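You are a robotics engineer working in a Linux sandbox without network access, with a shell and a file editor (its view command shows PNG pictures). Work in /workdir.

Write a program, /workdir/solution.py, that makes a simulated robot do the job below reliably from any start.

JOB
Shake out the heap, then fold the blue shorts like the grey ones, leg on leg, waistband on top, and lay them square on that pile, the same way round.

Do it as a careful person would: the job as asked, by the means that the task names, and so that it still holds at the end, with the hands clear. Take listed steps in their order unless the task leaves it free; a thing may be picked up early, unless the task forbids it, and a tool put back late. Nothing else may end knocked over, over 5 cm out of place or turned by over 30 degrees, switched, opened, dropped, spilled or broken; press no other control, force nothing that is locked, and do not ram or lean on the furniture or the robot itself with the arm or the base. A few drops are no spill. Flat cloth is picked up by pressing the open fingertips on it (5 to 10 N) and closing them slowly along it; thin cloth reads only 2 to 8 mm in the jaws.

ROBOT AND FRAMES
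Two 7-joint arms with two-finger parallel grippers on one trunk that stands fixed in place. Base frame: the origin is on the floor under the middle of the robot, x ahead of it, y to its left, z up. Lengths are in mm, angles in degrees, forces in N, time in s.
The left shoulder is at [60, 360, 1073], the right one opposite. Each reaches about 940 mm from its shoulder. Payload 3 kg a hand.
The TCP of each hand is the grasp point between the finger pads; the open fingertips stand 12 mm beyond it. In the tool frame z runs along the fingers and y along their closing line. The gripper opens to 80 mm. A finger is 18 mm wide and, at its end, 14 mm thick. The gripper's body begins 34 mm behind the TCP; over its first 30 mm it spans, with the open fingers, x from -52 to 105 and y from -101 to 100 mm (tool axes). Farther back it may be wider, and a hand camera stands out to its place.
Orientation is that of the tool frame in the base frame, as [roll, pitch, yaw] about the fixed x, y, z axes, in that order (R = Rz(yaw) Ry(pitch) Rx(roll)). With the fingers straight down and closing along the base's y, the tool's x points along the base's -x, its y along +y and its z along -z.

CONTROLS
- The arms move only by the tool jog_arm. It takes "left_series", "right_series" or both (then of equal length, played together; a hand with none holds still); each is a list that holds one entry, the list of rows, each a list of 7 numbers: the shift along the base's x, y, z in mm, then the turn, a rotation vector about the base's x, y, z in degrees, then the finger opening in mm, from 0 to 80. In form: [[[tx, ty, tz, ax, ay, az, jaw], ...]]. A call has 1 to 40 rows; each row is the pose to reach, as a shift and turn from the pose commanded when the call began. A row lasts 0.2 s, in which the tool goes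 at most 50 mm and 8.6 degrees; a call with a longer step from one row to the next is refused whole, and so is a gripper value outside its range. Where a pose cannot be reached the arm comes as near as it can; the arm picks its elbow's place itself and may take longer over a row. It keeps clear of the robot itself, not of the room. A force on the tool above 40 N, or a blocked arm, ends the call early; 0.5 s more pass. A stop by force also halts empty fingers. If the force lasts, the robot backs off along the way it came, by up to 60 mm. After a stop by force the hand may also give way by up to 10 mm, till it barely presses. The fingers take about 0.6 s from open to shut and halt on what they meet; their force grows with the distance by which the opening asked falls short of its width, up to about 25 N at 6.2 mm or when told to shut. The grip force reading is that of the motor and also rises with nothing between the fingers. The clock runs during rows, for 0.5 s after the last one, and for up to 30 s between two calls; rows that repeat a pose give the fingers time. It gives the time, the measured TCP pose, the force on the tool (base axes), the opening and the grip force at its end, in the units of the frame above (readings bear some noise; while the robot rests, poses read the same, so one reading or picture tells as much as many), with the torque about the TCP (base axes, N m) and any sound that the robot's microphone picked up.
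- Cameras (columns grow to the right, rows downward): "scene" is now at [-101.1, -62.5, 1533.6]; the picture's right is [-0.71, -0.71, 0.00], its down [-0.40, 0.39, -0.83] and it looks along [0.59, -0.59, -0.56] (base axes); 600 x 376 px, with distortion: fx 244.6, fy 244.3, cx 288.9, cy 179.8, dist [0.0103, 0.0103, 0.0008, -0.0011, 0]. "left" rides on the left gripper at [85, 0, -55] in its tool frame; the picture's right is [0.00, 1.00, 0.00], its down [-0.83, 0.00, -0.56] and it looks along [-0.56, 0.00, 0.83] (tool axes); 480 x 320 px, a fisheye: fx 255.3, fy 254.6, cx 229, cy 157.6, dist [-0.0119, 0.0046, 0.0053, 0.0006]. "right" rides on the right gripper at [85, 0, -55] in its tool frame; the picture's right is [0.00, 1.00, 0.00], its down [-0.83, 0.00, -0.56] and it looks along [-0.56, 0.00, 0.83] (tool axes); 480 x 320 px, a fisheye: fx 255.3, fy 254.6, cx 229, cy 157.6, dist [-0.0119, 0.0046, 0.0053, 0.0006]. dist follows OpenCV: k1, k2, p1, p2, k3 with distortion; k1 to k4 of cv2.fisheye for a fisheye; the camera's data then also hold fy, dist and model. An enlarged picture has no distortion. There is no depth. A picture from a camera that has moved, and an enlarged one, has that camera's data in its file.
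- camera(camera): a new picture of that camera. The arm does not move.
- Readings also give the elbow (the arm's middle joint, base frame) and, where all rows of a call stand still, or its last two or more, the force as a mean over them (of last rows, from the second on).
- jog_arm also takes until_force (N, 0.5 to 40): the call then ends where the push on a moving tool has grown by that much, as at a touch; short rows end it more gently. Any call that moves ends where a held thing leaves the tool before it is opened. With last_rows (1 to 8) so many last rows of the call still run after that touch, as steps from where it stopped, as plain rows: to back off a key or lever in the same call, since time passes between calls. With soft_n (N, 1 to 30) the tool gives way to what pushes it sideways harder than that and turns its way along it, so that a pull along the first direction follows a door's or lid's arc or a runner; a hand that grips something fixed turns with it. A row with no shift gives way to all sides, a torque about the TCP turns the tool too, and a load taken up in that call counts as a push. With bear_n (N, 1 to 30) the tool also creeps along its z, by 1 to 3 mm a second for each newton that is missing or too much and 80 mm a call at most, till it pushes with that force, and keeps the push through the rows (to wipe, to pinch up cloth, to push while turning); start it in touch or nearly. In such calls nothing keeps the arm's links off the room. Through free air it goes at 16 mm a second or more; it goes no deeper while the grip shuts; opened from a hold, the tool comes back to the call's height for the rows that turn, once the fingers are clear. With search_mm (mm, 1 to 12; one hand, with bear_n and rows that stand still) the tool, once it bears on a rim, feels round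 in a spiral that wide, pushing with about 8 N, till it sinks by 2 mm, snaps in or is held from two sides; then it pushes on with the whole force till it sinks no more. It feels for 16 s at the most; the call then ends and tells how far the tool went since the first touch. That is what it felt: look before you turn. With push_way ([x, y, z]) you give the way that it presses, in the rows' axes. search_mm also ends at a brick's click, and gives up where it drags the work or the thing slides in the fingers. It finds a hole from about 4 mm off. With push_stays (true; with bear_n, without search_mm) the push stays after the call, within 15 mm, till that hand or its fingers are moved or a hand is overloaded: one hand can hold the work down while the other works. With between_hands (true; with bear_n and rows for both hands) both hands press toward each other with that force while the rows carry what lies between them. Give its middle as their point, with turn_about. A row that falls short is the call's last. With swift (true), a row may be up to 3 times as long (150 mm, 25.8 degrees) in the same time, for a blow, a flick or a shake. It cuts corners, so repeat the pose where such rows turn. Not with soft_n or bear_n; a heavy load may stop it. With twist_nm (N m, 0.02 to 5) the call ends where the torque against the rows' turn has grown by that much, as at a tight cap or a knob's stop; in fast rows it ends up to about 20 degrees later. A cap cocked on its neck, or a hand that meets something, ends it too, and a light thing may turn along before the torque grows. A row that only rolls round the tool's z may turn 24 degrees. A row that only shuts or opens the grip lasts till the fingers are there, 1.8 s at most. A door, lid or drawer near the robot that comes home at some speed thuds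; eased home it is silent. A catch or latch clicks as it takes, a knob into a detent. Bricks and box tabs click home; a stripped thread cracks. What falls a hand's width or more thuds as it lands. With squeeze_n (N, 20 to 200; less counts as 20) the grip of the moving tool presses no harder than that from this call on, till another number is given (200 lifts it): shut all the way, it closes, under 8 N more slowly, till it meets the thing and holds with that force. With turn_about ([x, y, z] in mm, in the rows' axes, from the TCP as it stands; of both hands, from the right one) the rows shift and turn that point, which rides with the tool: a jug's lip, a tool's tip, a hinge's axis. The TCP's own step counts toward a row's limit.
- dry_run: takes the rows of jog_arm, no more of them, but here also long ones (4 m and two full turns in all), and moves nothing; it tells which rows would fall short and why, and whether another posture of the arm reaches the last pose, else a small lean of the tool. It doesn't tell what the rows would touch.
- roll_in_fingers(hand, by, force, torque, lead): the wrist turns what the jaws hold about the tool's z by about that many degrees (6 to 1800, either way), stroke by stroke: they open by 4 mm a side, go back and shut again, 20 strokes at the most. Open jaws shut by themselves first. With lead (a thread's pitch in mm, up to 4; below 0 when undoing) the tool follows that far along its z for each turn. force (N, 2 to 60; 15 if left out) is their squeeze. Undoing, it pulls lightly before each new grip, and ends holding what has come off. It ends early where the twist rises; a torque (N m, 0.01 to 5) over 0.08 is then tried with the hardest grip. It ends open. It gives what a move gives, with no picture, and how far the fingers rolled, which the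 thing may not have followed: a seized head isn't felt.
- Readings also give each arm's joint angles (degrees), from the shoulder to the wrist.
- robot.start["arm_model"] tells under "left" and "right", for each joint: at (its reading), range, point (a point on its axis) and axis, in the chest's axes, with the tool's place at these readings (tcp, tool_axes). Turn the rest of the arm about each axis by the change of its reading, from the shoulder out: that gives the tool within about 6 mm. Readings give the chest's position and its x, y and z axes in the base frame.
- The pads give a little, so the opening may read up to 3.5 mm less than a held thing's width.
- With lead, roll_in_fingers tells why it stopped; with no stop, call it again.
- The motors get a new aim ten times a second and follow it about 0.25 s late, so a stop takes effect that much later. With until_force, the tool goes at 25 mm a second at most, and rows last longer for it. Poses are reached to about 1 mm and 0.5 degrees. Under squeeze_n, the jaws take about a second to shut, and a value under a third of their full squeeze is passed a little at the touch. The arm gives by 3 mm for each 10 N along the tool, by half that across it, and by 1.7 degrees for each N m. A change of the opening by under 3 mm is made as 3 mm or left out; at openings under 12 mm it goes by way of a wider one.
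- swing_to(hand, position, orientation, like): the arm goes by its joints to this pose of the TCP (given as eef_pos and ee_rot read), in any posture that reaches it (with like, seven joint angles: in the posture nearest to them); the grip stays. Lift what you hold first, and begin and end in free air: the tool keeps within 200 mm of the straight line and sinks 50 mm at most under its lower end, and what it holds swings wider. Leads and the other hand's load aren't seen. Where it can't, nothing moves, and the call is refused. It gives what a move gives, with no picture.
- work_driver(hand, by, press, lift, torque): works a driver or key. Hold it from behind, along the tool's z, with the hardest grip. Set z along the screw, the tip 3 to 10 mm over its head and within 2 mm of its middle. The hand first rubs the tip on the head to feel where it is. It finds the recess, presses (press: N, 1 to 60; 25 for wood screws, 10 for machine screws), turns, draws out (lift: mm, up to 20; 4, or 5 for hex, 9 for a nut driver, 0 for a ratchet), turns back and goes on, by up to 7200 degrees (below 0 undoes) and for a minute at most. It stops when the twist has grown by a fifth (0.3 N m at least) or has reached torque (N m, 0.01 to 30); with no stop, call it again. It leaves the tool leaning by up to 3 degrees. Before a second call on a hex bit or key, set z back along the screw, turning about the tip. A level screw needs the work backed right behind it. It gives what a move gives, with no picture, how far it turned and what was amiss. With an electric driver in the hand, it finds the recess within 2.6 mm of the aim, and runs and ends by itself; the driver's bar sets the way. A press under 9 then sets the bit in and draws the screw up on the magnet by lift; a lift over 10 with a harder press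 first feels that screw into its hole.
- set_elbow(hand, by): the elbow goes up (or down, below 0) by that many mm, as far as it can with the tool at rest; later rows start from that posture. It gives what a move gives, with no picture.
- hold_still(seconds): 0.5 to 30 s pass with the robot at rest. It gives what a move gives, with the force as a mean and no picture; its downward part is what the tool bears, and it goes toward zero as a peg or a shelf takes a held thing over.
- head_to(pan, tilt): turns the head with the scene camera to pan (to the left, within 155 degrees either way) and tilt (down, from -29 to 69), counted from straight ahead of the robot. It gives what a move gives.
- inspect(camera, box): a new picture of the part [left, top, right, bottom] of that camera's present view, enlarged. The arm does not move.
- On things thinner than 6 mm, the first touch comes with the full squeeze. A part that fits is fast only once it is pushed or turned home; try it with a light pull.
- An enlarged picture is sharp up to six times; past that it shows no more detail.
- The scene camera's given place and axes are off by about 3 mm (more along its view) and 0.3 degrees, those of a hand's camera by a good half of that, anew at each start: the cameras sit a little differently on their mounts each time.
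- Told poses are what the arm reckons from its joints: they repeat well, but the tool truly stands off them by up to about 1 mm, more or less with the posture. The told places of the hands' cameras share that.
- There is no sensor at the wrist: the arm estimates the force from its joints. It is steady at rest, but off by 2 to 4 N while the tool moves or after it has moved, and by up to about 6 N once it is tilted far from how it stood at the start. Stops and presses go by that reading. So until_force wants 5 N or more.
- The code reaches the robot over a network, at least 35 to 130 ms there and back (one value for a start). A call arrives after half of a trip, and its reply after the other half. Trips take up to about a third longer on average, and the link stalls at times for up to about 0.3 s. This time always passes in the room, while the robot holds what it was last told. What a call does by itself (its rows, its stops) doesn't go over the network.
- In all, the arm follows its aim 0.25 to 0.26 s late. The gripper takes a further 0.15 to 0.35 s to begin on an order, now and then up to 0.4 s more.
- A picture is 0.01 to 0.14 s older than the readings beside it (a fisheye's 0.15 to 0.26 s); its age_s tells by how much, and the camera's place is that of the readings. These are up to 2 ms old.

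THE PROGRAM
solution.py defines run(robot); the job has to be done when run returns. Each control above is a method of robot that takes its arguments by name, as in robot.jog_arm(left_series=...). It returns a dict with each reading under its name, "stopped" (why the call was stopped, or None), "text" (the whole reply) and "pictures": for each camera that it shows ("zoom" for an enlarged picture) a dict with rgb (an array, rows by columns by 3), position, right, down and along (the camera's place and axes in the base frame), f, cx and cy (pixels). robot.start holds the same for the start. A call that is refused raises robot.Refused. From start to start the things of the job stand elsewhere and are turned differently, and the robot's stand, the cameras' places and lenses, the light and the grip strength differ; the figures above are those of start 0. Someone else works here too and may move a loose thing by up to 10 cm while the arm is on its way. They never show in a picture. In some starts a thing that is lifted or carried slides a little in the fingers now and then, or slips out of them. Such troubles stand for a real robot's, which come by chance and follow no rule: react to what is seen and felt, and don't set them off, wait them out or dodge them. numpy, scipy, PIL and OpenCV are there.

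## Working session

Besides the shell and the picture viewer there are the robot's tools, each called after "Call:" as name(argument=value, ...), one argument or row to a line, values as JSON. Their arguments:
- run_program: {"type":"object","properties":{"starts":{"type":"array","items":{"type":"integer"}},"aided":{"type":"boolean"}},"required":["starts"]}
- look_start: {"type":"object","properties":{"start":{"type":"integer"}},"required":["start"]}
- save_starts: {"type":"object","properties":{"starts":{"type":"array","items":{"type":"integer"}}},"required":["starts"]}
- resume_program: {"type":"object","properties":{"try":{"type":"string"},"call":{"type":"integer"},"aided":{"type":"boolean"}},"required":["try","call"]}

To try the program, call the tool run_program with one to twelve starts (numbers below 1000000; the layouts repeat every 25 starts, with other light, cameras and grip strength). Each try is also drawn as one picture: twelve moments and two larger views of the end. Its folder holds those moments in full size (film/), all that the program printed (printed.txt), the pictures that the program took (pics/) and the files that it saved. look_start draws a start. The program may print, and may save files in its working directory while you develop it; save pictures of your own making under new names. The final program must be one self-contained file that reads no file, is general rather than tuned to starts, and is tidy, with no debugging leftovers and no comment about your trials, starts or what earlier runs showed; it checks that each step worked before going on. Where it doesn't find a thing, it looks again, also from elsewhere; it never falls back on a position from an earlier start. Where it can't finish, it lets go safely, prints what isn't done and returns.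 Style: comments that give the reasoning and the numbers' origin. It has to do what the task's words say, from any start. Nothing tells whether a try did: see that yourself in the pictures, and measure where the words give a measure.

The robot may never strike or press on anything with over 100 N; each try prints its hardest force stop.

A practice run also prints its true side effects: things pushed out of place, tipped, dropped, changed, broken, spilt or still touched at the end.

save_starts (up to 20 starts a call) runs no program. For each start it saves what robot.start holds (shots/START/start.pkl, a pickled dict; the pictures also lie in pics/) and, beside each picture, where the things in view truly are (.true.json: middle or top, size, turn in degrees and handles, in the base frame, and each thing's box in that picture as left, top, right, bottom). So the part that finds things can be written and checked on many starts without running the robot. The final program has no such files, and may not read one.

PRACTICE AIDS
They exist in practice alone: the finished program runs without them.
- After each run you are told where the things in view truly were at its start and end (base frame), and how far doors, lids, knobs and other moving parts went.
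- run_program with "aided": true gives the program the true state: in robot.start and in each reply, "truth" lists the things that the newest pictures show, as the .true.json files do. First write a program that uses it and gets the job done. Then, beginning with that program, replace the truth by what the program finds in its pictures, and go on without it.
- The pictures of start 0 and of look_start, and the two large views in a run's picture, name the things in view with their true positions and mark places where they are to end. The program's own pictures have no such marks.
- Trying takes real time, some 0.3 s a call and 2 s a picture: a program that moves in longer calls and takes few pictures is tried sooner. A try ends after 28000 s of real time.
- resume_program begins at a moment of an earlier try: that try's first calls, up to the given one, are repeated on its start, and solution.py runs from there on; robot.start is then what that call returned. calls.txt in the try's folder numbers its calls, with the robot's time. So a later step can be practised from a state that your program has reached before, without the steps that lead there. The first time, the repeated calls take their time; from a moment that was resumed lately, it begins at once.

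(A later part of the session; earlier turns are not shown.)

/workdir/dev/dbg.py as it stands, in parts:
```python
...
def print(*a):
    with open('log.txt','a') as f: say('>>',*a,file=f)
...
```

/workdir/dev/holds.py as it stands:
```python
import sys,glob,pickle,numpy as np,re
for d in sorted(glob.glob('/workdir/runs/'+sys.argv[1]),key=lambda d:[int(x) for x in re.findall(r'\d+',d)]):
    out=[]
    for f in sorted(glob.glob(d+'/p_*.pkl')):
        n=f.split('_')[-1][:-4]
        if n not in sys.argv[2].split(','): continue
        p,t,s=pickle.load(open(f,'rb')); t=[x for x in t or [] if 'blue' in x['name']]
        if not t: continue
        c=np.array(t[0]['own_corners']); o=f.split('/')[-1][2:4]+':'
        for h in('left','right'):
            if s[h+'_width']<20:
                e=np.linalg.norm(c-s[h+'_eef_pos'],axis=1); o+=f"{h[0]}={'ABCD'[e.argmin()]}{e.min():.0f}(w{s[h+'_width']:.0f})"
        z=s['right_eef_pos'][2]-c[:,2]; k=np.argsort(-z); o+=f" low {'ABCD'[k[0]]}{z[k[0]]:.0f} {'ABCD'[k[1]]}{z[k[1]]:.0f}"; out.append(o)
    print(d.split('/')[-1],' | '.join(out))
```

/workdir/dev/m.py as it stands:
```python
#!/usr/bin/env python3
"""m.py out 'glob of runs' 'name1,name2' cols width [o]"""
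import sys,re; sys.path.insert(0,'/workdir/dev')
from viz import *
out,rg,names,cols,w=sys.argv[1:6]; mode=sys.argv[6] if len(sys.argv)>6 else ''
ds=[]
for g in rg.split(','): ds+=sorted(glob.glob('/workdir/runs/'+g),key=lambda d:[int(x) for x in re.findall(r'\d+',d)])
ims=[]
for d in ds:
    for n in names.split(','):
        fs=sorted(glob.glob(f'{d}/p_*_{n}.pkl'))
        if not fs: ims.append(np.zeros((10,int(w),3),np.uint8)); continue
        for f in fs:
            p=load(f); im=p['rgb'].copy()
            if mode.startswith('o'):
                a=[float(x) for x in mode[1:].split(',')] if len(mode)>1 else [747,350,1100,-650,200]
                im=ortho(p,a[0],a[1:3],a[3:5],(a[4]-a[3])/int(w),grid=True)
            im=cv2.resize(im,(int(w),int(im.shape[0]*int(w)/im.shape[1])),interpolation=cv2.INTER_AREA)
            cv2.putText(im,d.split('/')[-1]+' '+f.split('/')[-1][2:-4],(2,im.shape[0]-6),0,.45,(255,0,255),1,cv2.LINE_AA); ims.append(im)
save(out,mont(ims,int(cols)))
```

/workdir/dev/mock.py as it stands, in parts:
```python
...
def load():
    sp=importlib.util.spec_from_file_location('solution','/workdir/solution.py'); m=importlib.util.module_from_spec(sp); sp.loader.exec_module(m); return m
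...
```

Call:
run_program(
  starts=[0,1,2,3,4,5,6,7,8,9,10,11],
  aided=true,
)

```text
start 0: the program ran to its end; ended at 178 s after 80 calls; force stops 0; side effects: none; picture: runs/025_start0/film.png
truly, at the start (base frame, mm): blue shorts middle [632.0, -355.0, 778.0], its own corners (two of the hem, then the upper outer ends) [[583.0, -344.0, 746.0], [589.0, -461.0, 746.0], [697.0, -476.0, 748.0], [724.0, -326.0, 748.0]], the middle of its top edge [652.0, -431.0, 746.0], 18% lying open; folded grey shorts middle [623.0, -720.0, 769.0], turned -83.0 degrees
truly, at the end (base frame, mm): blue shorts middle [513.0, -205.0, 761.0], its own corners (two of the hem, then the upper outer ends) [[713.0, -288.0, 747.0], [603.0, -16.0, 747.0], [592.0, -240.0, 759.0], [588.0, -397.0, 755.0]], the middle of its top edge [474.0, -348.0, 754.0], 37% lying open; folded grey shorts middle [623.0, -720.0, 769.0], turned -83.0 degrees; folded grey shorts middle [619.0, -727.0, 753.0], turned -86.0 degrees
t 177.7 ['trouble: the far edge is only 352 mm wide', 'STOP restart']

start 1: the program ran to its end; ended at 328 s after 143 calls; force stops 0; side effects: none; picture: runs/025_start1/film.png
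truly, at the start (base frame, mm): blue shorts middle [632.0, -355.0, 778.0], its own corners (two of the hem, then the upper outer ends) [[583.0, -344.0, 746.0], [589.0, -461.0, 746.0], [697.0, -476.0, 748.0], [724.0, -326.0, 748.0]], the middle of its top edge [652.0, -431.0, 746.0], 18% lying open
truly, at the end (base frame, mm): blue shorts middle [641.0, -54.0, 757.0], its own corners (two of the hem, then the upper outer ends) [[716.0, -153.0, 752.0], [783.0, -180.0, 757.0], [778.0, 53.0, 747.0], [785.0, 38.0, 760.0]], the middle of its top edge [658.0, 147.0, 700.0], 32% lying open; folded grey shorts middle [621.0, -724.0, 769.0], turned -96.0 degrees; folded grey shorts middle [615.0, -730.0, 753.0], turned -99.0 degrees
t 327.5 ['trouble: the shorts do not lie neatly: edges out by [14. 29. 14. 29', 'STOP restart']

start 2: the program ran to its end; ended at 292 s after 126 calls; force stops 1, the hardest at 40 N; side effects: none; picture: runs/025_start2/film.png
truly, at the start (base frame, mm): blue shorts middle [632.0, -355.0, 778.0], its own corners (two of the hem, then the upper outer ends) [[583.0, -344.0, 746.0], [589.0, -461.0, 746.0], [697.0, -476.0, 748.0], [724.0, -326.0, 748.0]], the middle of its top edge [652.0, -431.0, 746.0], 18% lying open; folded grey shorts middle [629.0, -800.0, 769.0], turned -81.0 degrees
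truly, at the end (base frame, mm): blue shorts middle [612.0, -784.0, 787.0], its own corners (two of the hem, then the upper outer ends) [[731.0, -904.0, 790.0], [714.0, -904.0, 779.0], [763.0, -834.0, 792.0], [761.0, -803.0, 781.0]], the middle of its top edge [750.0, -657.0, 795.0], 30% lying open; folded grey shorts middle [628.0, -801.0, 769.0], turned -81.0 degrees; folded grey shorts middle [624.0, -807.0, 753.0], turned -84.0 degrees
t 292.4 ['on the pile: off by [ 0.8 -7.2 -1. ], edges out by [ 7.  6.  9. -5.']

start 3: the program ran to its end; ended at 175 s after 80 calls; force stops 0; side effects: wash shorts is still touched; picture: runs/025_start3/film.png
truly, at the start (base frame, mm): blue shorts middle [632.0, -355.0, 778.0], its own corners (two of the hem, then the upper outer ends) [[583.0, -344.0, 746.0], [589.0, -461.0, 746.0], [697.0, -476.0, 748.0], [724.0, -326.0, 748.0]], the middle of its top edge [652.0, -431.0, 746.0], 18% lying open; folded grey shorts middle [632.0, -714.0, 769.0], turned -91.0 degrees; folded grey shorts middle [626.0, -720.0, 753.0], turned -93.0 degrees
truly, at the end (base frame, mm): blue shorts middle [488.0, -201.0, 1045.0], its own corners (two of the hem, then the upper outer ends) [[473.0, 152.0, 1224.0], [488.0, -551.0, 1229.0], [491.0, -327.0, 823.0], [527.0, -78.0, 829.0]], the middle of its top edge [477.0, -195.0, 846.0], 19% lying open
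t 175.1 ['STOP slow']

start 4: the program ran to its end; ended at 266 s after 114 calls; force stops 0; side effects: none; picture: runs/025_start4/film.png
truly, at the start (base frame, mm): blue shorts middle [632.0, -355.0, 778.0], its own corners (two of the hem, then the upper outer ends) [[583.0, -344.0, 746.0], [589.0, -461.0, 746.0], [697.0, -476.0, 748.0], [724.0, -326.0, 748.0]], the middle of its top edge [652.0, -431.0, 746.0], 18% lying open; folded grey shorts middle [655.0, -696.0, 769.0], turned -91.0 degrees; folded grey shorts middle [649.0, -702.0, 753.0], turned -94.0 degrees
truly, at the end (base frame, mm): blue shorts middle [645.0, -115.0, 758.0], its own corners (two of the hem, then the upper outer ends) [[774.0, -206.0, 756.0], [771.0, -259.0, 747.0], [801.0, -98.0, 756.0], [780.0, -58.0, 754.0]], the middle of its top edge [714.0, 48.0, 768.0], 31% lying open; folded grey shorts middle [655.0, -696.0, 769.0], turned -91.0 degrees; folded grey shorts middle [649.0, -702.0, 753.0], turned -94.0 degrees
t 265.9 ['trouble: the shorts do not lie neatly: edges out by [ 1. 20.  1. 20', 'STOP restart']

start 5: the program ran to its end; ended at 285 s after 119 calls; force stops 0; side effects: none; picture: runs/025_start5/film.png
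truly, at the start (base frame, mm): blue shorts middle [632.0, -355.0, 778.0], its own corners (two of the hem, then the upper outer ends) [[583.0, -344.0, 746.0], [589.0, -461.0, 746.0], [697.0, -476.0, 748.0], [724.0, -326.0, 748.0]], the middle of its top edge [652.0, -431.0, 746.0], 18% lying open
truly, at the end (base frame, mm): blue shorts middle [637.0, -102.0, 762.0], its own corners (two of the hem, then the upper outer ends) [[773.0, -162.0, 746.0], [689.0, -138.0, 746.0], [784.0, -99.0, 769.0], [775.0, -85.0, 748.0]], the middle of its top edge [721.0, 67.0, 766.0], 25% lying open; folded grey shorts middle [630.0, -800.0, 769.0], turned -100.0 degrees; folded grey shorts middle [623.0, -805.0, 753.0], turned -103.0 degrees
t 285.1 ['trouble: the shorts do not lie neatly: edges out by [  3. -11.   3.', 'STOP restart']

start 6: the program ran to its end; ended at 291 s after 125 calls; force stops 0; side effects: none; picture: runs/025_start6/film.png
truly, at the start (base frame, mm): blue shorts middle [632.0, -355.0, 778.0], its own corners (two of the hem, then the upper outer ends) [[583.0, -344.0, 746.0], [589.0, -461.0, 746.0], [697.0, -476.0, 748.0], [724.0, -326.0, 748.0]], the middle of its top edge [652.0, -431.0, 746.0], 18% lying open
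truly, at the end (base frame, mm): blue shorts middle [581.0, -772.0, 787.0], its own corners (two of the hem, then the upper outer ends) [[710.0, -904.0, 786.0], [680.0, -828.0, 778.0], [726.0, -782.0, 806.0], [738.0, -783.0, 787.0]], the middle of its top edge [697.0, -619.0, 789.0], 31% lying open; folded grey shorts middle [608.0, -796.0, 769.0], turned -75.0 degrees; folded grey shorts middle [604.0, -802.0, 753.0], turned -78.0 degrees
t 290.7 ['on the pile: off by [-7.4 -3.6  4.6], edges out by [16.  9. -3.  5.']

start 7: the program ran to its end; ended at 303 s after 129 calls; force stops 1, the hardest at 40 N; side effects: none; picture: runs/025_start7/film.png
truly, at the start (base frame, mm): blue shorts middle [632.0, -355.0, 778.0], its own corners (two of the hem, then the upper outer ends) [[583.0, -344.0, 746.0], [589.0, -461.0, 746.0], [697.0, -476.0, 748.0], [724.0, -326.0, 748.0]], the middle of its top edge [652.0, -431.0, 746.0], 18% lying open; folded grey shorts middle [691.0, -703.0, 769.0], turned -76.0 degrees; folded grey shorts middle [687.0, -710.0, 753.0], turned -79.0 degrees
truly, at the end (base frame, mm): blue shorts middle [681.0, -690.0, 788.0], its own corners (two of the hem, then the upper outer ends) [[797.0, -811.0, 785.0], [722.0, -687.0, 778.0], [816.0, -752.0, 797.0], [818.0, -732.0, 774.0]], the middle of its top edge [823.0, -576.0, 775.0], 29% lying open; folded grey shorts middle [684.0, -713.0, 769.0], turned -78.0 degrees; folded grey shorts middle [686.0, -712.0, 753.0], turned -79.0 degrees
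t 303.3 ['on the pile: off by [ 6.9 -5.6 -3.2], edges out by [-1.  6. 16. -4.']

start 8: the program ran to its end; ended at 279 s after 119 calls; force stops 0; side effects: none; picture: runs/025_start8/film.png
truly, at the start (base frame, mm): blue shorts middle [632.0, -355.0, 778.0], its own corners (two of the hem, then the upper outer ends) [[583.0, -344.0, 746.0], [589.0, -461.0, 746.0], [697.0, -476.0, 748.0], [724.0, -326.0, 748.0]], the middle of its top edge [652.0, -431.0, 746.0], 18% lying open; folded grey shorts middle [612.0, -717.0, 769.0], turned -77.0 degrees
truly, at the end (base frame, mm): blue shorts middle [624.0, -64.0, 760.0], its own corners (two of the hem, then the upper outer ends) [[784.0, -134.0, 758.0], [543.0, 3.0, 747.0], [796.0, -86.0, 762.0], [773.0, -105.0, 748.0]], the middle of its top edge [710.0, 51.0, 754.0], 35% lying open; folded grey shorts middle [612.0, -717.0, 769.0], turned -77.0 degrees; folded grey shorts middle [608.0, -725.0, 753.0], turned -80.0 degrees
t 278.8 ['trouble: the shorts do not lie neatly: edges out by [ 8. 42.  8. 42', 'STOP restart']

start 9: the program ran to its end; ended at 333 s after 145 calls; force stops 0; side effects: none; picture: runs/025_start9/film.png
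truly, at the start (base frame, mm): blue shorts middle [632.0, -355.0, 778.0], its own corners (two of the hem, then the upper outer ends) [[583.0, -344.0, 746.0], [589.0, -461.0, 746.0], [697.0, -476.0, 748.0], [724.0, -326.0, 748.0]], the middle of its top edge [652.0, -431.0, 746.0], 18% lying open
truly, at the end (base frame, mm): blue shorts middle [601.0, -783.0, 788.0], its own corners (two of the hem, then the upper outer ends) [[732.0, -875.0, 785.0], [726.0, -887.0, 777.0], [740.0, -833.0, 804.0], [738.0, -803.0, 794.0]], the middle of its top edge [707.0, -661.0, 789.0], 28% lying open; folded grey shorts middle [610.0, -813.0, 769.0], turned -76.0 degrees; folded grey shorts middle [606.0, -820.0, 753.0], turned -79.0 degrees
t 332.8 ['on the pile: off by [2.5 7.9 2.1], edges out by [ -9. -11.  -0.   5']

start 10: the program ran to its end; ended at 177 s after 88 calls; force stops 0; side effects: wash shorts is still touched; picture: runs/025_start10/film.png
truly, at the start (base frame, mm): blue shorts middle [632.0, -355.0, 778.0], its own corners (two of the hem, then the upper outer ends) [[583.0, -344.0, 746.0], [589.0, -461.0, 746.0], [697.0, -476.0, 748.0], [724.0, -326.0, 748.0]], the middle of its top edge [652.0, -431.0, 746.0], 18% lying open
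truly, at the end (base frame, mm): blue shorts middle [593.0, -104.0, 1171.0], its own corners (two of the hem, then the upper outer ends) [[551.0, -83.0, 766.0], [587.0, -55.0, 1452.0], [596.0, -74.0, 1444.0], [614.0, -60.0, 1085.0]], the middle of its top edge [638.0, -67.0, 1270.0], 9% lying open
t 177.4 ['STOP slow']

start 11: the program ran to its end; ended at 197 s after 84 calls; force stops 0; side effects: none; picture: runs/025_start11/film.png
truly, at the start (base frame, mm): blue shorts middle [632.0, -355.0, 778.0], its own corners (two of the hem, then the upper outer ends) [[583.0, -344.0, 746.0], [589.0, -461.0, 746.0], [697.0, -476.0, 748.0], [724.0, -326.0, 748.0]], the middle of its top edge [652.0, -431.0, 746.0], 18% lying open
truly, at the end (base frame, mm): blue shorts middle [499.0, -121.0, 747.0], its own corners (two of the hem, then the upper outer ends) [[585.0, -402.0, 760.0], [518.0, 88.0, 653.0], [661.0, 64.0, 751.0], [657.0, -310.0, 755.0]], the middle of its top edge [660.0, -127.0, 747.0], 58% lying open; folded grey shorts middle [607.0, -729.0, 769.0], turned -99.0 degrees; folded grey shorts middle [600.0, -734.0, 753.0], turned -102.0 degrees
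t 197.2 ['trouble: the right hand has lost the cloth', 'STOP restart']
```

```bash
cd /workdir; python3 dev/holds.py '025*' hangandtrail,holdbyhems | cut -c1-330; for d in $(ls -dv runs/025*); do echo == $d; grep -E ">> (variant|two|trouble|STOP|CRASH|edges|before|on the|folded waistband:|upper)" $d/log.txt | cut -c4-130; done; python3 dev/fin.py v1.png '025*' 6 300
```

```text
025_start0 04:r=B189(w6) low A450 D414 | 06:r=A34(w7) low B642 C618 | 08:l=B14(w8)r=A34(w7) low D355 C181 | 09:l=B14(w8)r=A34(w7) low D356 C183 | 10:l=B14(w8)r=A34(w7) low D356 C182
025_start1 04:r=B178(w6) low A423 D405 | 06:r=D35(w5) low B600 C262 | 08:l=B27(w4)r=D35(w5) low C237 A30 | 09:l=B27(w4)r=D35(w5) low C237 A30 | 10:l=B27(w4)r=D35(w5) low C237 A30 | 11:r=D35(w5) low B624 C274 | 13:r=B25(w4) low A676 D658 | 15:l=A11(w3)r=B25(w4) low D382 C382 | 16:l=A11(w3)r=B25(w4) low C381 D378 | 17:l=A11(w3)r=B
025_start2 04:r=B188(w5) low A449 D410 | 06:r=A24(w3) low B667 C651 | 08:l=B33(w3)r=A23(w3) low C396 D385 | 09:l=B33(w3)r=A23(w3) low C394 D384 | 10:l=B33(w3)r=A23(w3) low C396 D381
025_start3 04:r=B189(w6) low A452 D418 | 06:r=A55(w6) low B604 C514 | 08:l=B19(w5)r=A45(w6) low C262 D57 | 09:l=B19(w5)r=A45(w6) low C255 D60 | 10:l=B19(w5)r=A45(w6) low C258 D59 | 11:r=A55(w6) low B648 C578 | 13:r=B14(w3) low A699 D672 | 15:l=A18(w4)r=B13(w3) low C397 D392 | 16:l=A18(w4)r=B13(w3) low C396 D389
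025_start4 04:r=B189(w7) low A450 D412 | 06:r=A35(w4) low B659 C636 | 08:l=B30(w4)r=A34(w4) low D376 C376 | 09:l=B30(w4)r=A34(w4) low D376 C376 | 10:l=B30(w4)r=A34(w4) low C376 D372
025_start5 04:r=B188(w5) low A453 D412 | 06:r=A25(w4) low B654 C630 | 08:l=B34(w3)r=A26(w4) low C402 D387 | 09:l=B34(w3)r=A25(w4) low C404 D388 | 10:l=B34(w3)r=A25(w4) low C405 D387
025_start6 04:r=B186(w6) low A450 D411 | 06:r=A25(w4) low B657 C636 | 08:l=B20(w4)r=A25(w4) low C429 D422 | 09:l=B20(w4)r=A25(w4) low C428 D423 | 10:l=B20(w4)r=A25(w4) low C427 D423
025_start7 04:r=B188(w6) low A449 D408 | 06:r=A25(w4) low B658 C635 | 08:l=B30(w3)r=A21(w4) low C391 D381 | 09:l=B30(w3)r=A21(w4) low C391 D380 | 10:l=B30(w3)r=A21(w4) low C392 D375
025_start8 04:r=B186(w6) low A451 D406 | 06:r=A20(w4) low B669 C646 | 08:l=B9(w2)r=A21(w4) low C388 D375 | 09:l=B9(w2)r=A21(w4) low C388 D371 | 10:l=B9(w2)r=A21(w4) low C388 D373
025_start9 04:r=B191(w5) low A450 D418 | 06:r=D20(w4) low B632 A436 | 08:l=B23(w3)r=D20(w4) low A398 C230 | 09:l=B23(w3)r=D20(w4) low A398 C230 | 10:l=B23(w3)r=D20(w4) low A400 C230 | 12:l=B23(w3)r=A19(w5) low C422 D404 | 13:l=B23(w3)r=A19(w5) low C422 D404 | 14:l=B23(w3)r=A19(w5) low C422 D404
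025_start10 04:r=B187(w6) low A450 D407 | 06:r=A28(w4) low B657 C632 | 08:l=B20(w7)r=A28(w4) low D243 B14 | 09:l=B20(w7)r=A28(w4) low D244 B14 | 10:l=B20(w7)r=A28(w4) low D244 B14 | 11:r=A29(w4) low B683 C648 | 13:r=C10(w6) low A668 D353 | 15:l=A22(w3)r=C11(w6) low D259 C10 | 16:l=A22(w3)r=C11(w6) low D264 C10 | 17:l=A22(w3)r=C1
025_start11 04:r=B188(w5) low A448 D410 | 06:r=A30(w4) low B671 C642 | 08:l=B25(w4)r=A30(w5) low C410 D392 | 09:l=B25(w4)r=A30(w5) low C410 D390 | 10:l=B25(w4)r=A30(w5) low C410 D388
== runs/025_start0
variant 0 {'TILT': 13, 'SKEW': 0}
two corners held: 528 mm apart, hanging 387 mm deep, 228 mm wide at the bottom, lowest -49 mm off the middle
two corners held: 528 mm apart, hanging 336 mm deep, 258 mm wide at the bottom, lowest -29 mm off the middle
two corners held: 528 mm apart, hanging 360 mm deep, 240 mm wide at the bottom, lowest -38 mm off the middle
trouble: the far edge is only 352 mm wide
STOP restart
== runs/025_start1
variant 1 {'TILT': 17, 'SKEW': 0}
two corners held: 552 mm apart, hanging 219 mm deep, 357 mm wide at the bottom, lowest -114 mm off the middle
two corners held: 552 mm apart, hanging 213 mm deep, 357 mm wide at the bottom, lowest -110 mm off the middle
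two corners held: 552 mm apart, hanging 204 mm deep, 375 mm wide at the bottom, lowest -74 mm off the middle
two corners held: 670 mm apart, hanging 402 mm deep, 327 mm wide at the bottom, lowest -11 mm off the middle
two corners held: 670 mm apart, hanging 390 mm deep, 336 mm wide at the bottom, lowest -6 mm off the middle
two corners held: 670 mm apart, hanging 450 mm deep, 318 mm wide at the bottom, lowest -21 mm off the middle
upper leg ends inf mm short of the waistband
folded waistband: 160 mm wide at [ 671. -142.] [ 669. -302.]
edges out by [14. 29. 14. 29.] mm (near, right, far, left), 13 cm2 bare
trouble: the shorts do not lie neatly: edges out by [14. 29. 14. 29.] mm (near, right, far, left), 13 cm2 bare
STOP restart
== runs/025_start2
variant 2 {'TILT': 13, 'SKEW': 15}
two corners held: 667 mm apart, hanging 429 mm deep, 285 mm wide at the bottom, lowest 47 mm off the middle
two corners held: 667 mm apart, hanging 414 mm deep, 288 mm wide at the bottom, lowest -77 mm off the middle
two corners held: 667 mm apart, hanging 459 mm deep, 303 mm wide at the bottom, lowest -40 mm off the middle
upper leg ends 48 mm short of the waistband
folded waistband: 179 mm wide at [ 687. -142.] [ 671. -320.]
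edges out by [8. 2. 8. 2.] mm (near, right, far, left), 0 cm2 bare
before patting: off by [ 1.  -6.8 -1.9], edges out by [ 5.  6. 10. -2.]
on the pile: off by [ 0.8 -7.2 -1. ], edges out by [ 7.  6.  9. -5.]
edges out by [ 7.  6.  9. -5.] mm (near, right, far, left), 0 cm2 bare
== runs/025_start3
variant 3 {'TILT': 17, 'SKEW': 15}
two corners held: 579 mm apart, hanging 276 mm deep, 282 mm wide at the bottom, lowest 35 mm off the middle
two corners held: 579 mm apart, hanging 330 mm deep, 222 mm wide at the bottom, lowest 47 mm off the middle
two corners held: 579 mm apart, hanging 318 mm deep, 240 mm wide at the bottom, lowest 46 mm off the middle
two corners held: 701 mm apart, hanging 435 mm deep, 312 mm wide at the bottom, lowest 43 mm off the middle
two corners held: 701 mm apart, hanging 408 mm deep, 318 mm wide at the bottom, lowest 45 mm off the middle
STOP slow
== runs/025_start4
variant 4 {'TILT': 13, 'SKEW': 30}
two corners held: 647 mm apart, hanging 420 mm deep, 291 mm wide at the bottom, lowest 46 mm off the middle
two corners held: 647 mm apart, hanging 411 mm deep, 285 mm wide at the bottom, lowest 26 mm off the middle
two corners held: 647 mm apart, hanging 456 mm deep, 294 mm wide at the bottom, lowest -181 mm off the middle
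upper leg ends 55 mm short of the waistband
folded waistband: 183 mm wide at [ 685. -142.] [ 667. -324.]
edges out by [ 1. 20.  1. 20.] mm (near, right, far, left), 0 cm2 bare
trouble: the shorts do not lie neatly: edges out by [ 1. 20.  1. 20.] mm (near, right, far, left), 0 cm2 bare
STOP restart
== runs/025_start5
variant 5 {'TILT': 17, 'SKEW': 30}
two corners held: 623 mm apart, hanging 405 mm deep, 300 mm wide at the bottom, lowest -79 mm off the middle
two corners held: 623 mm apart, hanging 441 mm deep, 315 mm wide at the bottom, lowest -155 mm off the middle
two corners held: 623 mm apart, hanging 462 mm deep, 324 mm wide at the bottom, lowest -44 mm off the middle
upper leg ends 101 mm short of the waistband
folded waistband: 174 mm wide at [ 677. -138.] [ 679. -312.]
edges out by [  3. -11.   3. -11.] mm (near, right, far, left), 7 cm2 bare
trouble: the shorts do not lie neatly: edges out by [  3. -11.   3. -11.] mm (near, right, far, left), 7 cm2 bare
STOP restart
== runs/025_start6
variant 6 {'TILT': 13, 'SKEW': 0}
two corners held: 585 mm apart, hanging 480 mm deep, 372 mm wide at the bottom, lowest -138 mm off the middle
two corners held: 585 mm apart, hanging 471 mm deep, 366 mm wide at the bottom, lowest -200 mm off the middle
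two corners held: 585 mm apart, hanging 462 mm deep, 363 mm wide at the bottom, lowest -195 mm off the middle
upper leg ends 52 mm short of the waistband
folded waistband: 162 mm wide at [ 681. -134.] [ 679. -296.]
edges out by [ 7. 11.  7. 11.] mm (near, right, far, left), 0 cm2 bare
before patting: off by [-5.9  1.4  2.6], edges out by [13.  6. -1.  8.]
on the pile: off by [-7.4 -3.6  4.6], edges out by [16.  9. -3.  5.]
edges out by [16.  9. -3.  5.] mm (near, right, far, left), 0 cm2 bare
== runs/025_start7
variant 7 {'TILT': 17, 'SKEW': 0}
two corners held: 637 mm apart, hanging 417 mm deep, 291 mm wide at the bottom, lowest -39 mm off the middle
two corners held: 637 mm apart, hanging 447 mm deep, 285 mm wide at the bottom, lowest -164 mm off the middle
two corners held: 637 mm apart, hanging 495 mm deep, 303 mm wide at the bottom, lowest -193 mm off the middle
upper leg ends 62 mm short of the waistband
folded waistband: 178 mm wide at [ 685. -134.] [ 677. -312.]
edges out by [6. 1. 6. 1.] mm (near, right, far, left), 0 cm2 bare
before patting: off by [ 9.6 -4.5 -2.5], edges out by [-4.  6. 16. -4.]
on the pile: off by [ 6.9 -5.6 -3.2], edges out by [-1.  6. 16. -4.]
edges out by [-1.  6. 16. -4.] mm (near, right, far, left), 5 cm2 bare
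== runs/025_start8
variant 8 {'TILT': 13, 'SKEW': 15}
two corners held: 684 mm apart, hanging 393 mm deep, 303 mm wide at the bottom, lowest -22 mm off the middle
two corners held: 684 mm apart, hanging 450 mm deep, 306 mm wide at the bottom, lowest -177 mm off the middle
two corners held: 684 mm apart, hanging 435 mm deep, 312 mm wide at the bottom, lowest -18 mm off the middle
upper leg ends 42 mm short of the waistband
folded waistband: 174 mm wide at [ 685. -120.] [ 721. -290.]
folded waistband: 168 mm wide at [ 707. -124.] [ 733. -290.]
edges out by [ 8. 42.  8. 42.] mm (near, right, far, left), 23 cm2 bare
trouble: the shorts do not lie neatly: edges out by [ 8. 42.  8. 42.] mm (near, right, far, left), 23 cm2 bare
STOP restart
== runs/025_start9
variant 9 {'TILT': 17, 'SKEW': 15}
two corners held: 625 mm apart, hanging 393 mm deep, 240 mm wide at the bottom, lowest -158 mm off the middle
two corners held: 625 mm apart, hanging 408 mm deep, 243 mm wide at the bottom, lowest -165 mm off the middle
two corners held: 625 mm apart, hanging 441 mm deep, 237 mm wide at the bottom, lowest -181 mm off the middle
two corners held: 677 mm apart, hanging 438 mm deep, 402 mm wide at the bottom, lowest 37 mm off the middle
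two corners held: 677 mm apart, hanging 417 mm deep, 405 mm wide at the bottom, lowest 1 mm off the middle
two corners held: 677 mm apart, hanging 390 mm deep, 399 mm wide at the bottom, lowest 27 mm off the middle
upper leg ends 40 mm short of the waistband
folded waistband: 178 mm wide at [ 677. -134.] [ 687. -312.]
edges out by [-4. -5. -4. -5.] mm (near, right, far, left), 0 cm2 bare
before patting: off by [11.4  6.3 -2.1], edges out by [-10. -10.  -0.   3.]
on the pile: off by [2.5 7.9 2.1], edges out by [ -9. -11.  -0.   5.]
edges out by [ -9. -11.  -0.   5.] mm (near, right, far, left), 0 cm2 bare
== runs/025_start10
variant 10 {'TILT': 13, 'SKEW': 30}
two corners held: 597 mm apart, hanging 246 mm deep, 498 mm wide at the bottom, lowest 145 mm off the middle
two corners held: 597 mm apart, hanging 246 mm deep, 501 mm wide at the bottom, lowest 142 mm off the middle
two corners held: 597 mm apart, hanging 249 mm deep, 501 mm wide at the bottom, lowest 138 mm off the middle
two corners held: 627 mm apart, hanging 231 mm deep, 426 mm wide at the bottom, lowest -60 mm off the middle
two corners held: 627 mm apart, hanging 273 mm deep, 360 mm wide at the bottom, lowest -93 mm off the middle
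two corners held: 627 mm apart, hanging 258 mm deep, 384 mm wide at the bottom, lowest -86 mm off the middle
STOP slow
== runs/025_start11
variant 11 {'TILT': 17, 'SKEW': 30}
two corners held: 650 mm apart, hanging 471 mm deep, 303 mm wide at the bottom, lowest 28 mm off the middle
two corners held: 650 mm apart, hanging 435 mm deep, 312 mm wide at the bottom, lowest -139 mm off the middle
two corners held: 650 mm apart, hanging 468 mm deep, 324 mm wide at the bottom, lowest -76 mm off the middle
trouble: the right hand has lost the cloth
STOP restart
```

View /workdir/v1.png

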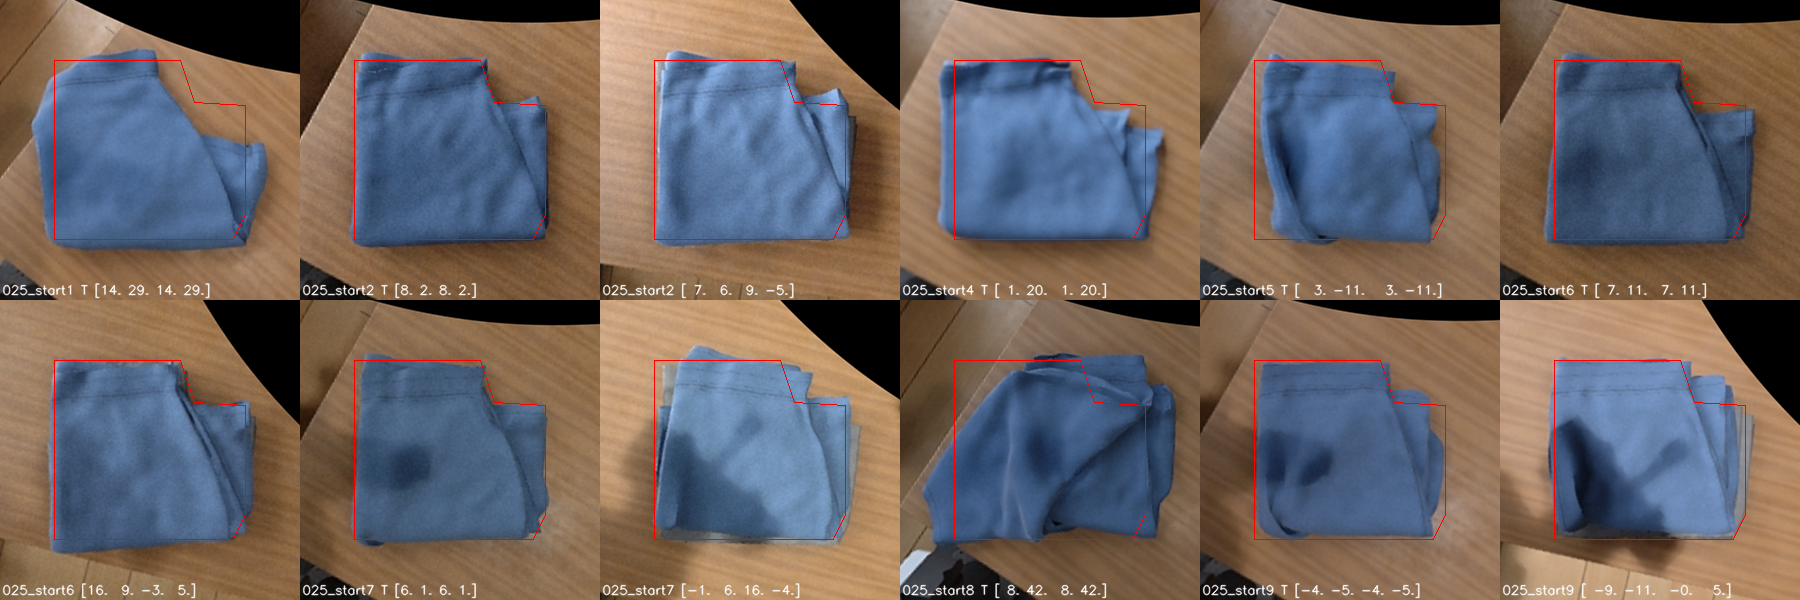

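```bash
cd /workdir; python3 dev/m.py v2.png '025_start[12456789]' foldlegonleg,uncoverband,takefoldedband 6 300 o750,330,800,-440,200; grep -h -B2 -A2 "above 40\|exceed\|over 40\|40 N" runs/025_start[27]/log.txt | cut -c1-200; grep -h "pat_smooth\|drag_onto" runs/025_start[27]/log.txt | cut -c1-170
```

```text
101 237.5 drag_onto_pile pile r:[574, -709, 1101] F[1, 2, -2] w79.8 
103 241.4 drag_onto_pile folded r:[601, -134, 1100] F[-2, 1, 2] w79.8 
105 245.3 drag_onto_pile take r:[603, -262, 791] F[0, 0, 0] w51.7 
106 247.5 drag_onto_pile pinch r:[603, -262, 766] F[0, 0, 1] w48.9 8 (right hand): the force on the tool changed by as much as 
107 249.2 drag_onto_pile pinch r:[610, -259, 765] F[1, 1, 2] w21.8 6 (right hand): the force on the tool passed its limit at 40
108 250.3 drag_onto_pile pinch r:[610, -259, 768] F[0, 1, 5] w12.7 
109 258.7 drag_onto_pile go r:[548, -881, 804] F[2, 2, -1] w12.0 
110 260.1 drag_onto_pile go r:[532, -916, 805] F[0, 4, -2] w12.0 
111 261.7 drag_onto_pile release r:[531, -917, 804] F[0, 2, 1] w60.3 
112 263.2 drag_onto_pile release r:[520, -939, 915] F[0, 0, 0] w60.3 
113 265.6 drag_onto_pile folded r:[584, -753, 1100] F[-1, -1, -2] w80.1 
115 270.4 pat_smooth go r:[525, -889, 819] F[0, 0, 1] w35.1 
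116 272.4 pat_smooth shift r:[525, -890, 804] F[0, 2, 2] w35.1 7 (right hand): the force on the tool changed by as much as 
117 274.1 pat_smooth go r:[516, -798, 818] F[1, 1, 0] w35.1 
118 276.2 pat_smooth shift r:[517, -798, 800] F[1, 0, 2] w35.1 7 (right hand): the force on the tool changed by as much as 
119 277.9 pat_smooth go r:[506, -710, 818] F[0, 1, 0] w35.1 
120 279.8 pat_smooth shift r:[506, -710, 802] F[0, 0, 2] w35.1 7 (right hand): the force on the tool changed by as much as 
121 281.6 pat_smooth go r:[574, -708, 818] F[-1, 1, -1] w35.1 
122 283.5 pat_smooth shift r:[574, -708, 801] F[1, 0, 2] w34.8 6 (right hand): the force on the tool changed by as much as 
123 285.2 pat_smooth go r:[643, -700, 818] F[-1, -1, 1] w35.1 
124 287.4 pat_smooth shift r:[644, -700, 800] F[-1, 1, 4] w35.1 7 (right hand): the force on the tool changed by as much as 
125 292.4 drag_onto_pile folded r:[582, -753, 1098] F[0, 1, -2] w79.8 
101 242.9 drag_onto_pile pile r:[575, -710, 1099] F[-1, 0, 0] w79.9 
103 244.3 drag_onto_pile pile r:[637, -664, 1101] F[-3, -2, 0] w79.9 
105 248.0 drag_onto_pile folded r:[600, -134, 1100] F[-1, -1, 1] w79.9 
107 251.9 drag_onto_pile take r:[604, -247, 791] F[0, 0, 0] w50.0 
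108 254.2 drag_onto_pile pinch r:[603, -247, 766] F[0, 0, 2] w50.0 8 (right hand): the force on the tool changed by as much as 
109 255.7 drag_onto_pile pinch r:[609, -245, 764] F[0, 1, 3] w36.3 5 (right hand): the force on the tool passed its limit at 40
110 256.6 drag_onto_pile pinch r:[608, -245, 776] F[-1, 1, -1] w50.3 
111 258.1 drag_onto_pile pinch r:[608, -245, 765] F[-1, 1, 1] w50.3 5 (right hand): the force on the tool changed by as much as 
112 260.5 drag_onto_pile pinch r:[627, -235, 764] F[-4, -3, 12] w11.8 
113 269.0 drag_onto_pile go r:[603, -814, 801] F[1, 2, 4] w9.6 
114 271.6 drag_onto_pile release r:[603, -814, 801] F[-2, 1, 0] w60.3 
115 273.2 drag_onto_pile release r:[594, -837, 910] F[-1, -1, -1] w60.3 
116 275.6 drag_onto_pile folded r:[640, -664, 1099] F[-2, -1, -1] w79.9 
118 280.7 pat_smooth go r:[604, -796, 820] F[-2, 1, 1] w34.8 
119 282.9 pat_smooth shift r:[604, -795, 801] F[0, 1, 3] w34.8 7 (right hand): the force on the tool changed by as much as 
120 284.7 pat_smooth go r:[587, -707, 817] F[1, 1, 1] w34.8 
121 286.7 pat_smooth shift r:[588, -708, 801] F[-1, 0, 2] w34.8 7 (right hand): the force on the tool changed by as much as 
122 288.5 pat_smooth go r:[572, -618, 818] F[0, 0, 0] w34.8 
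123 290.4 pat_smooth shift r:[572, -619, 804] F[0, 0, 4] w34.8 6 (right hand): the force on the tool changed by as much as 
124 292.2 pat_smooth go r:[638, -611, 816] F[-1, 1, 0] w34.8 
125 294.3 pat_smooth shift r:[638, -612, 800] F[-1, 0, 5] w34.8 7 (right hand): the force on the tool changed by as much as 
126 296.1 pat_smooth go r:[708, -598, 818] F[-1, 0, 1] w34.8 
127 298.3 pat_smooth shift r:[708, -599, 800] F[-2, 1, 2] w34.8 7 (right hand): the force on the tool changed by as much as 
128 303.3 drag_onto_pile folded r:[639, -662, 1098] F[-2, 0, 0] w79.9 
```

View /workdir/v2.png

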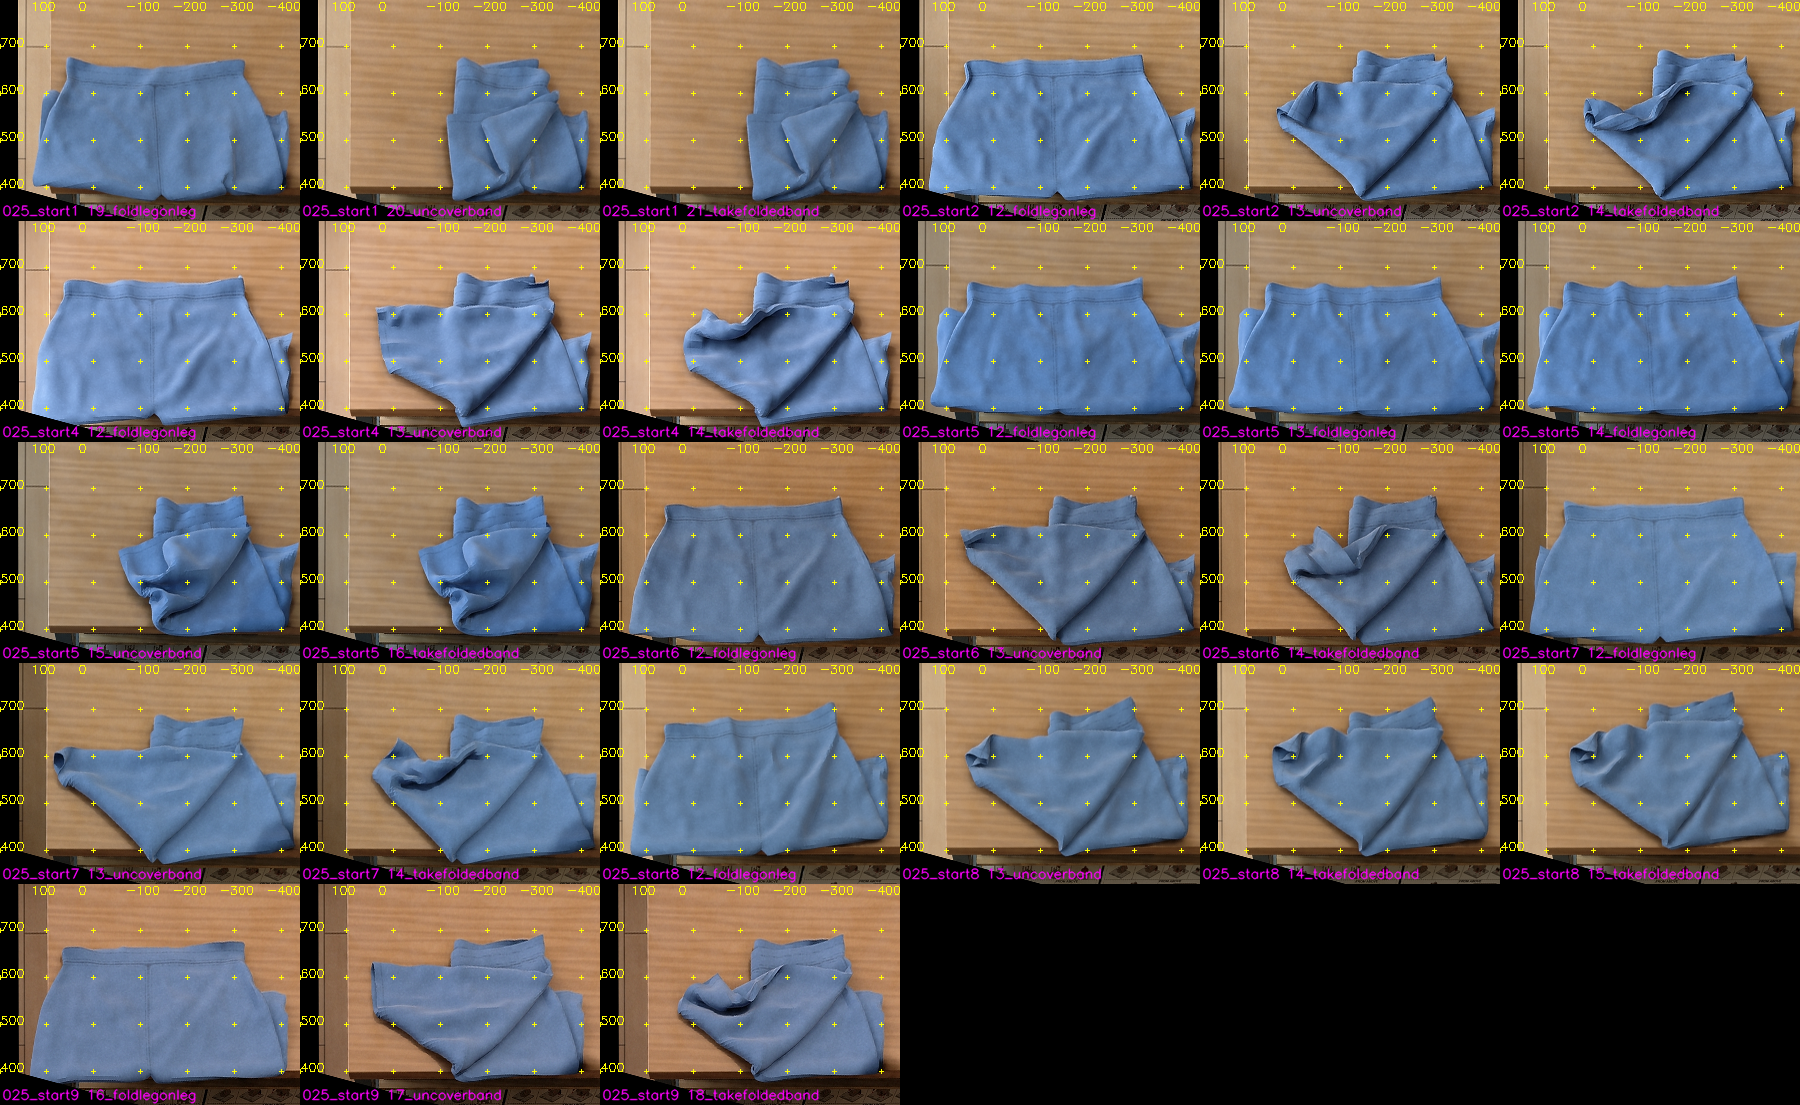

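```bash
cd /workdir; cat > dev/ab.py <<'E'
import sys,glob,pickle,numpy as np,re
for g in sys.argv[1].split(','):
  for d in sorted(glob.glob('/workdir/runs/'+g),key=lambda d:[int(x) for x in re.findall(r'\d+',d)]):
    out=[]
    for f in sorted(glob.glob(d+'/p_*.pkl')):
        n=f.split('_')[-1][:-4]
        if n not in sys.argv[2].split(','): continue
        p,t,s=pickle.load(open(f,'rb')); t=[x for x in t or [] if 'blue' in x['name']]
        if not t: continue
        c=np.array(t[0]['own_corners']); o=f"{f.split('/')[-1][2:4]}{n[:5]} AB{np.linalg.norm(c[0]-c[1]):.0f} CD{np.linalg.norm(c[2]-c[3]):.0f}"
        if len(sys.argv)>3: o+=' '+str(c[:2].astype(int).tolist())
        if not out or out[-1][2:]!=o[2:]: out.append(o)
    if out: print(d.split('/')[-1],' | '.join(out))
E
python3 dev/ab.py '019*,020*,021*,025*' strip,foldacross,dragontopileR; python3 dev/m.py v1.png '021_start1[359],021_start2[13],020_start[0268]' foldacross,strip 6 300
```

```text
019_start13 14folda AB30 CD22 | 17drago AB39 CD30 | 23drago AB204 CD80
019_start14 14folda AB53 CD37 | 17drago AB64 CD39 | 23drago AB219 CD59
019_start15 14folda AB42 CD38 | 17drago AB140 CD37 | 22drago AB205 CD85
019_start18 14folda AB347 CD193 | 17drago AB342 CD205 | 22drago AB267 CD214
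019_start20 14folda AB46 CD22 | 17drago AB92 CD26 | 23drago AB185 CD28
020_start0 12strip AB470 CD158 | 13drago AB93 CD162 | 20drago AB95 CD171
020_start2 12strip AB30 CD31 | 13drago AB27 CD35 | 20drago AB30 CD30
020_start6 13strip AB369 CD32 | 14drago AB236 CD34 | 21drago AB244 CD32
020_start8 12strip AB382 CD37 | 13drago AB227 CD35 | 20drago AB473 CD37
020_start10 12strip AB337 CD50 | 13drago AB222 CD47
021_start13 13folda AB38 CD44 | 14drago AB31 CD38 | 17drago AB31 CD40
021_start15 13folda AB53 CD50 | 14drago AB79 CD43 | 16drago AB36 CD50
021_start19 13folda AB46 CD51 | 14drago AB77 CD42 | 16drago AB28 CD49
021_start21 13folda AB71 CD45 | 14drago AB58 CD41 | 16drago AB87 CD50
021_start23 14folda AB57 CD63 | 15drago AB100 CD54 | 18drago AB65 CD65
025_start1 22drago AB72 CD21
025_start2 15drago AB34 CD36 | 17drago AB20 CD34 | 18drago AB20 CD33
025_start4 15drago AB54 CD45
025_start5 17drago AB87 CD27
025_start6 15drago AB127 CD27 | 17drago AB82 CD22
025_start7 15drago AB104 CD32 | 18drago AB144 CD31 | 19drago AB145 CD31
025_start8 16drago AB277 CD33
025_start9 19drago AB73 CD25 | 22drago AB16 CD34 | 23drago AB16 CD32
```

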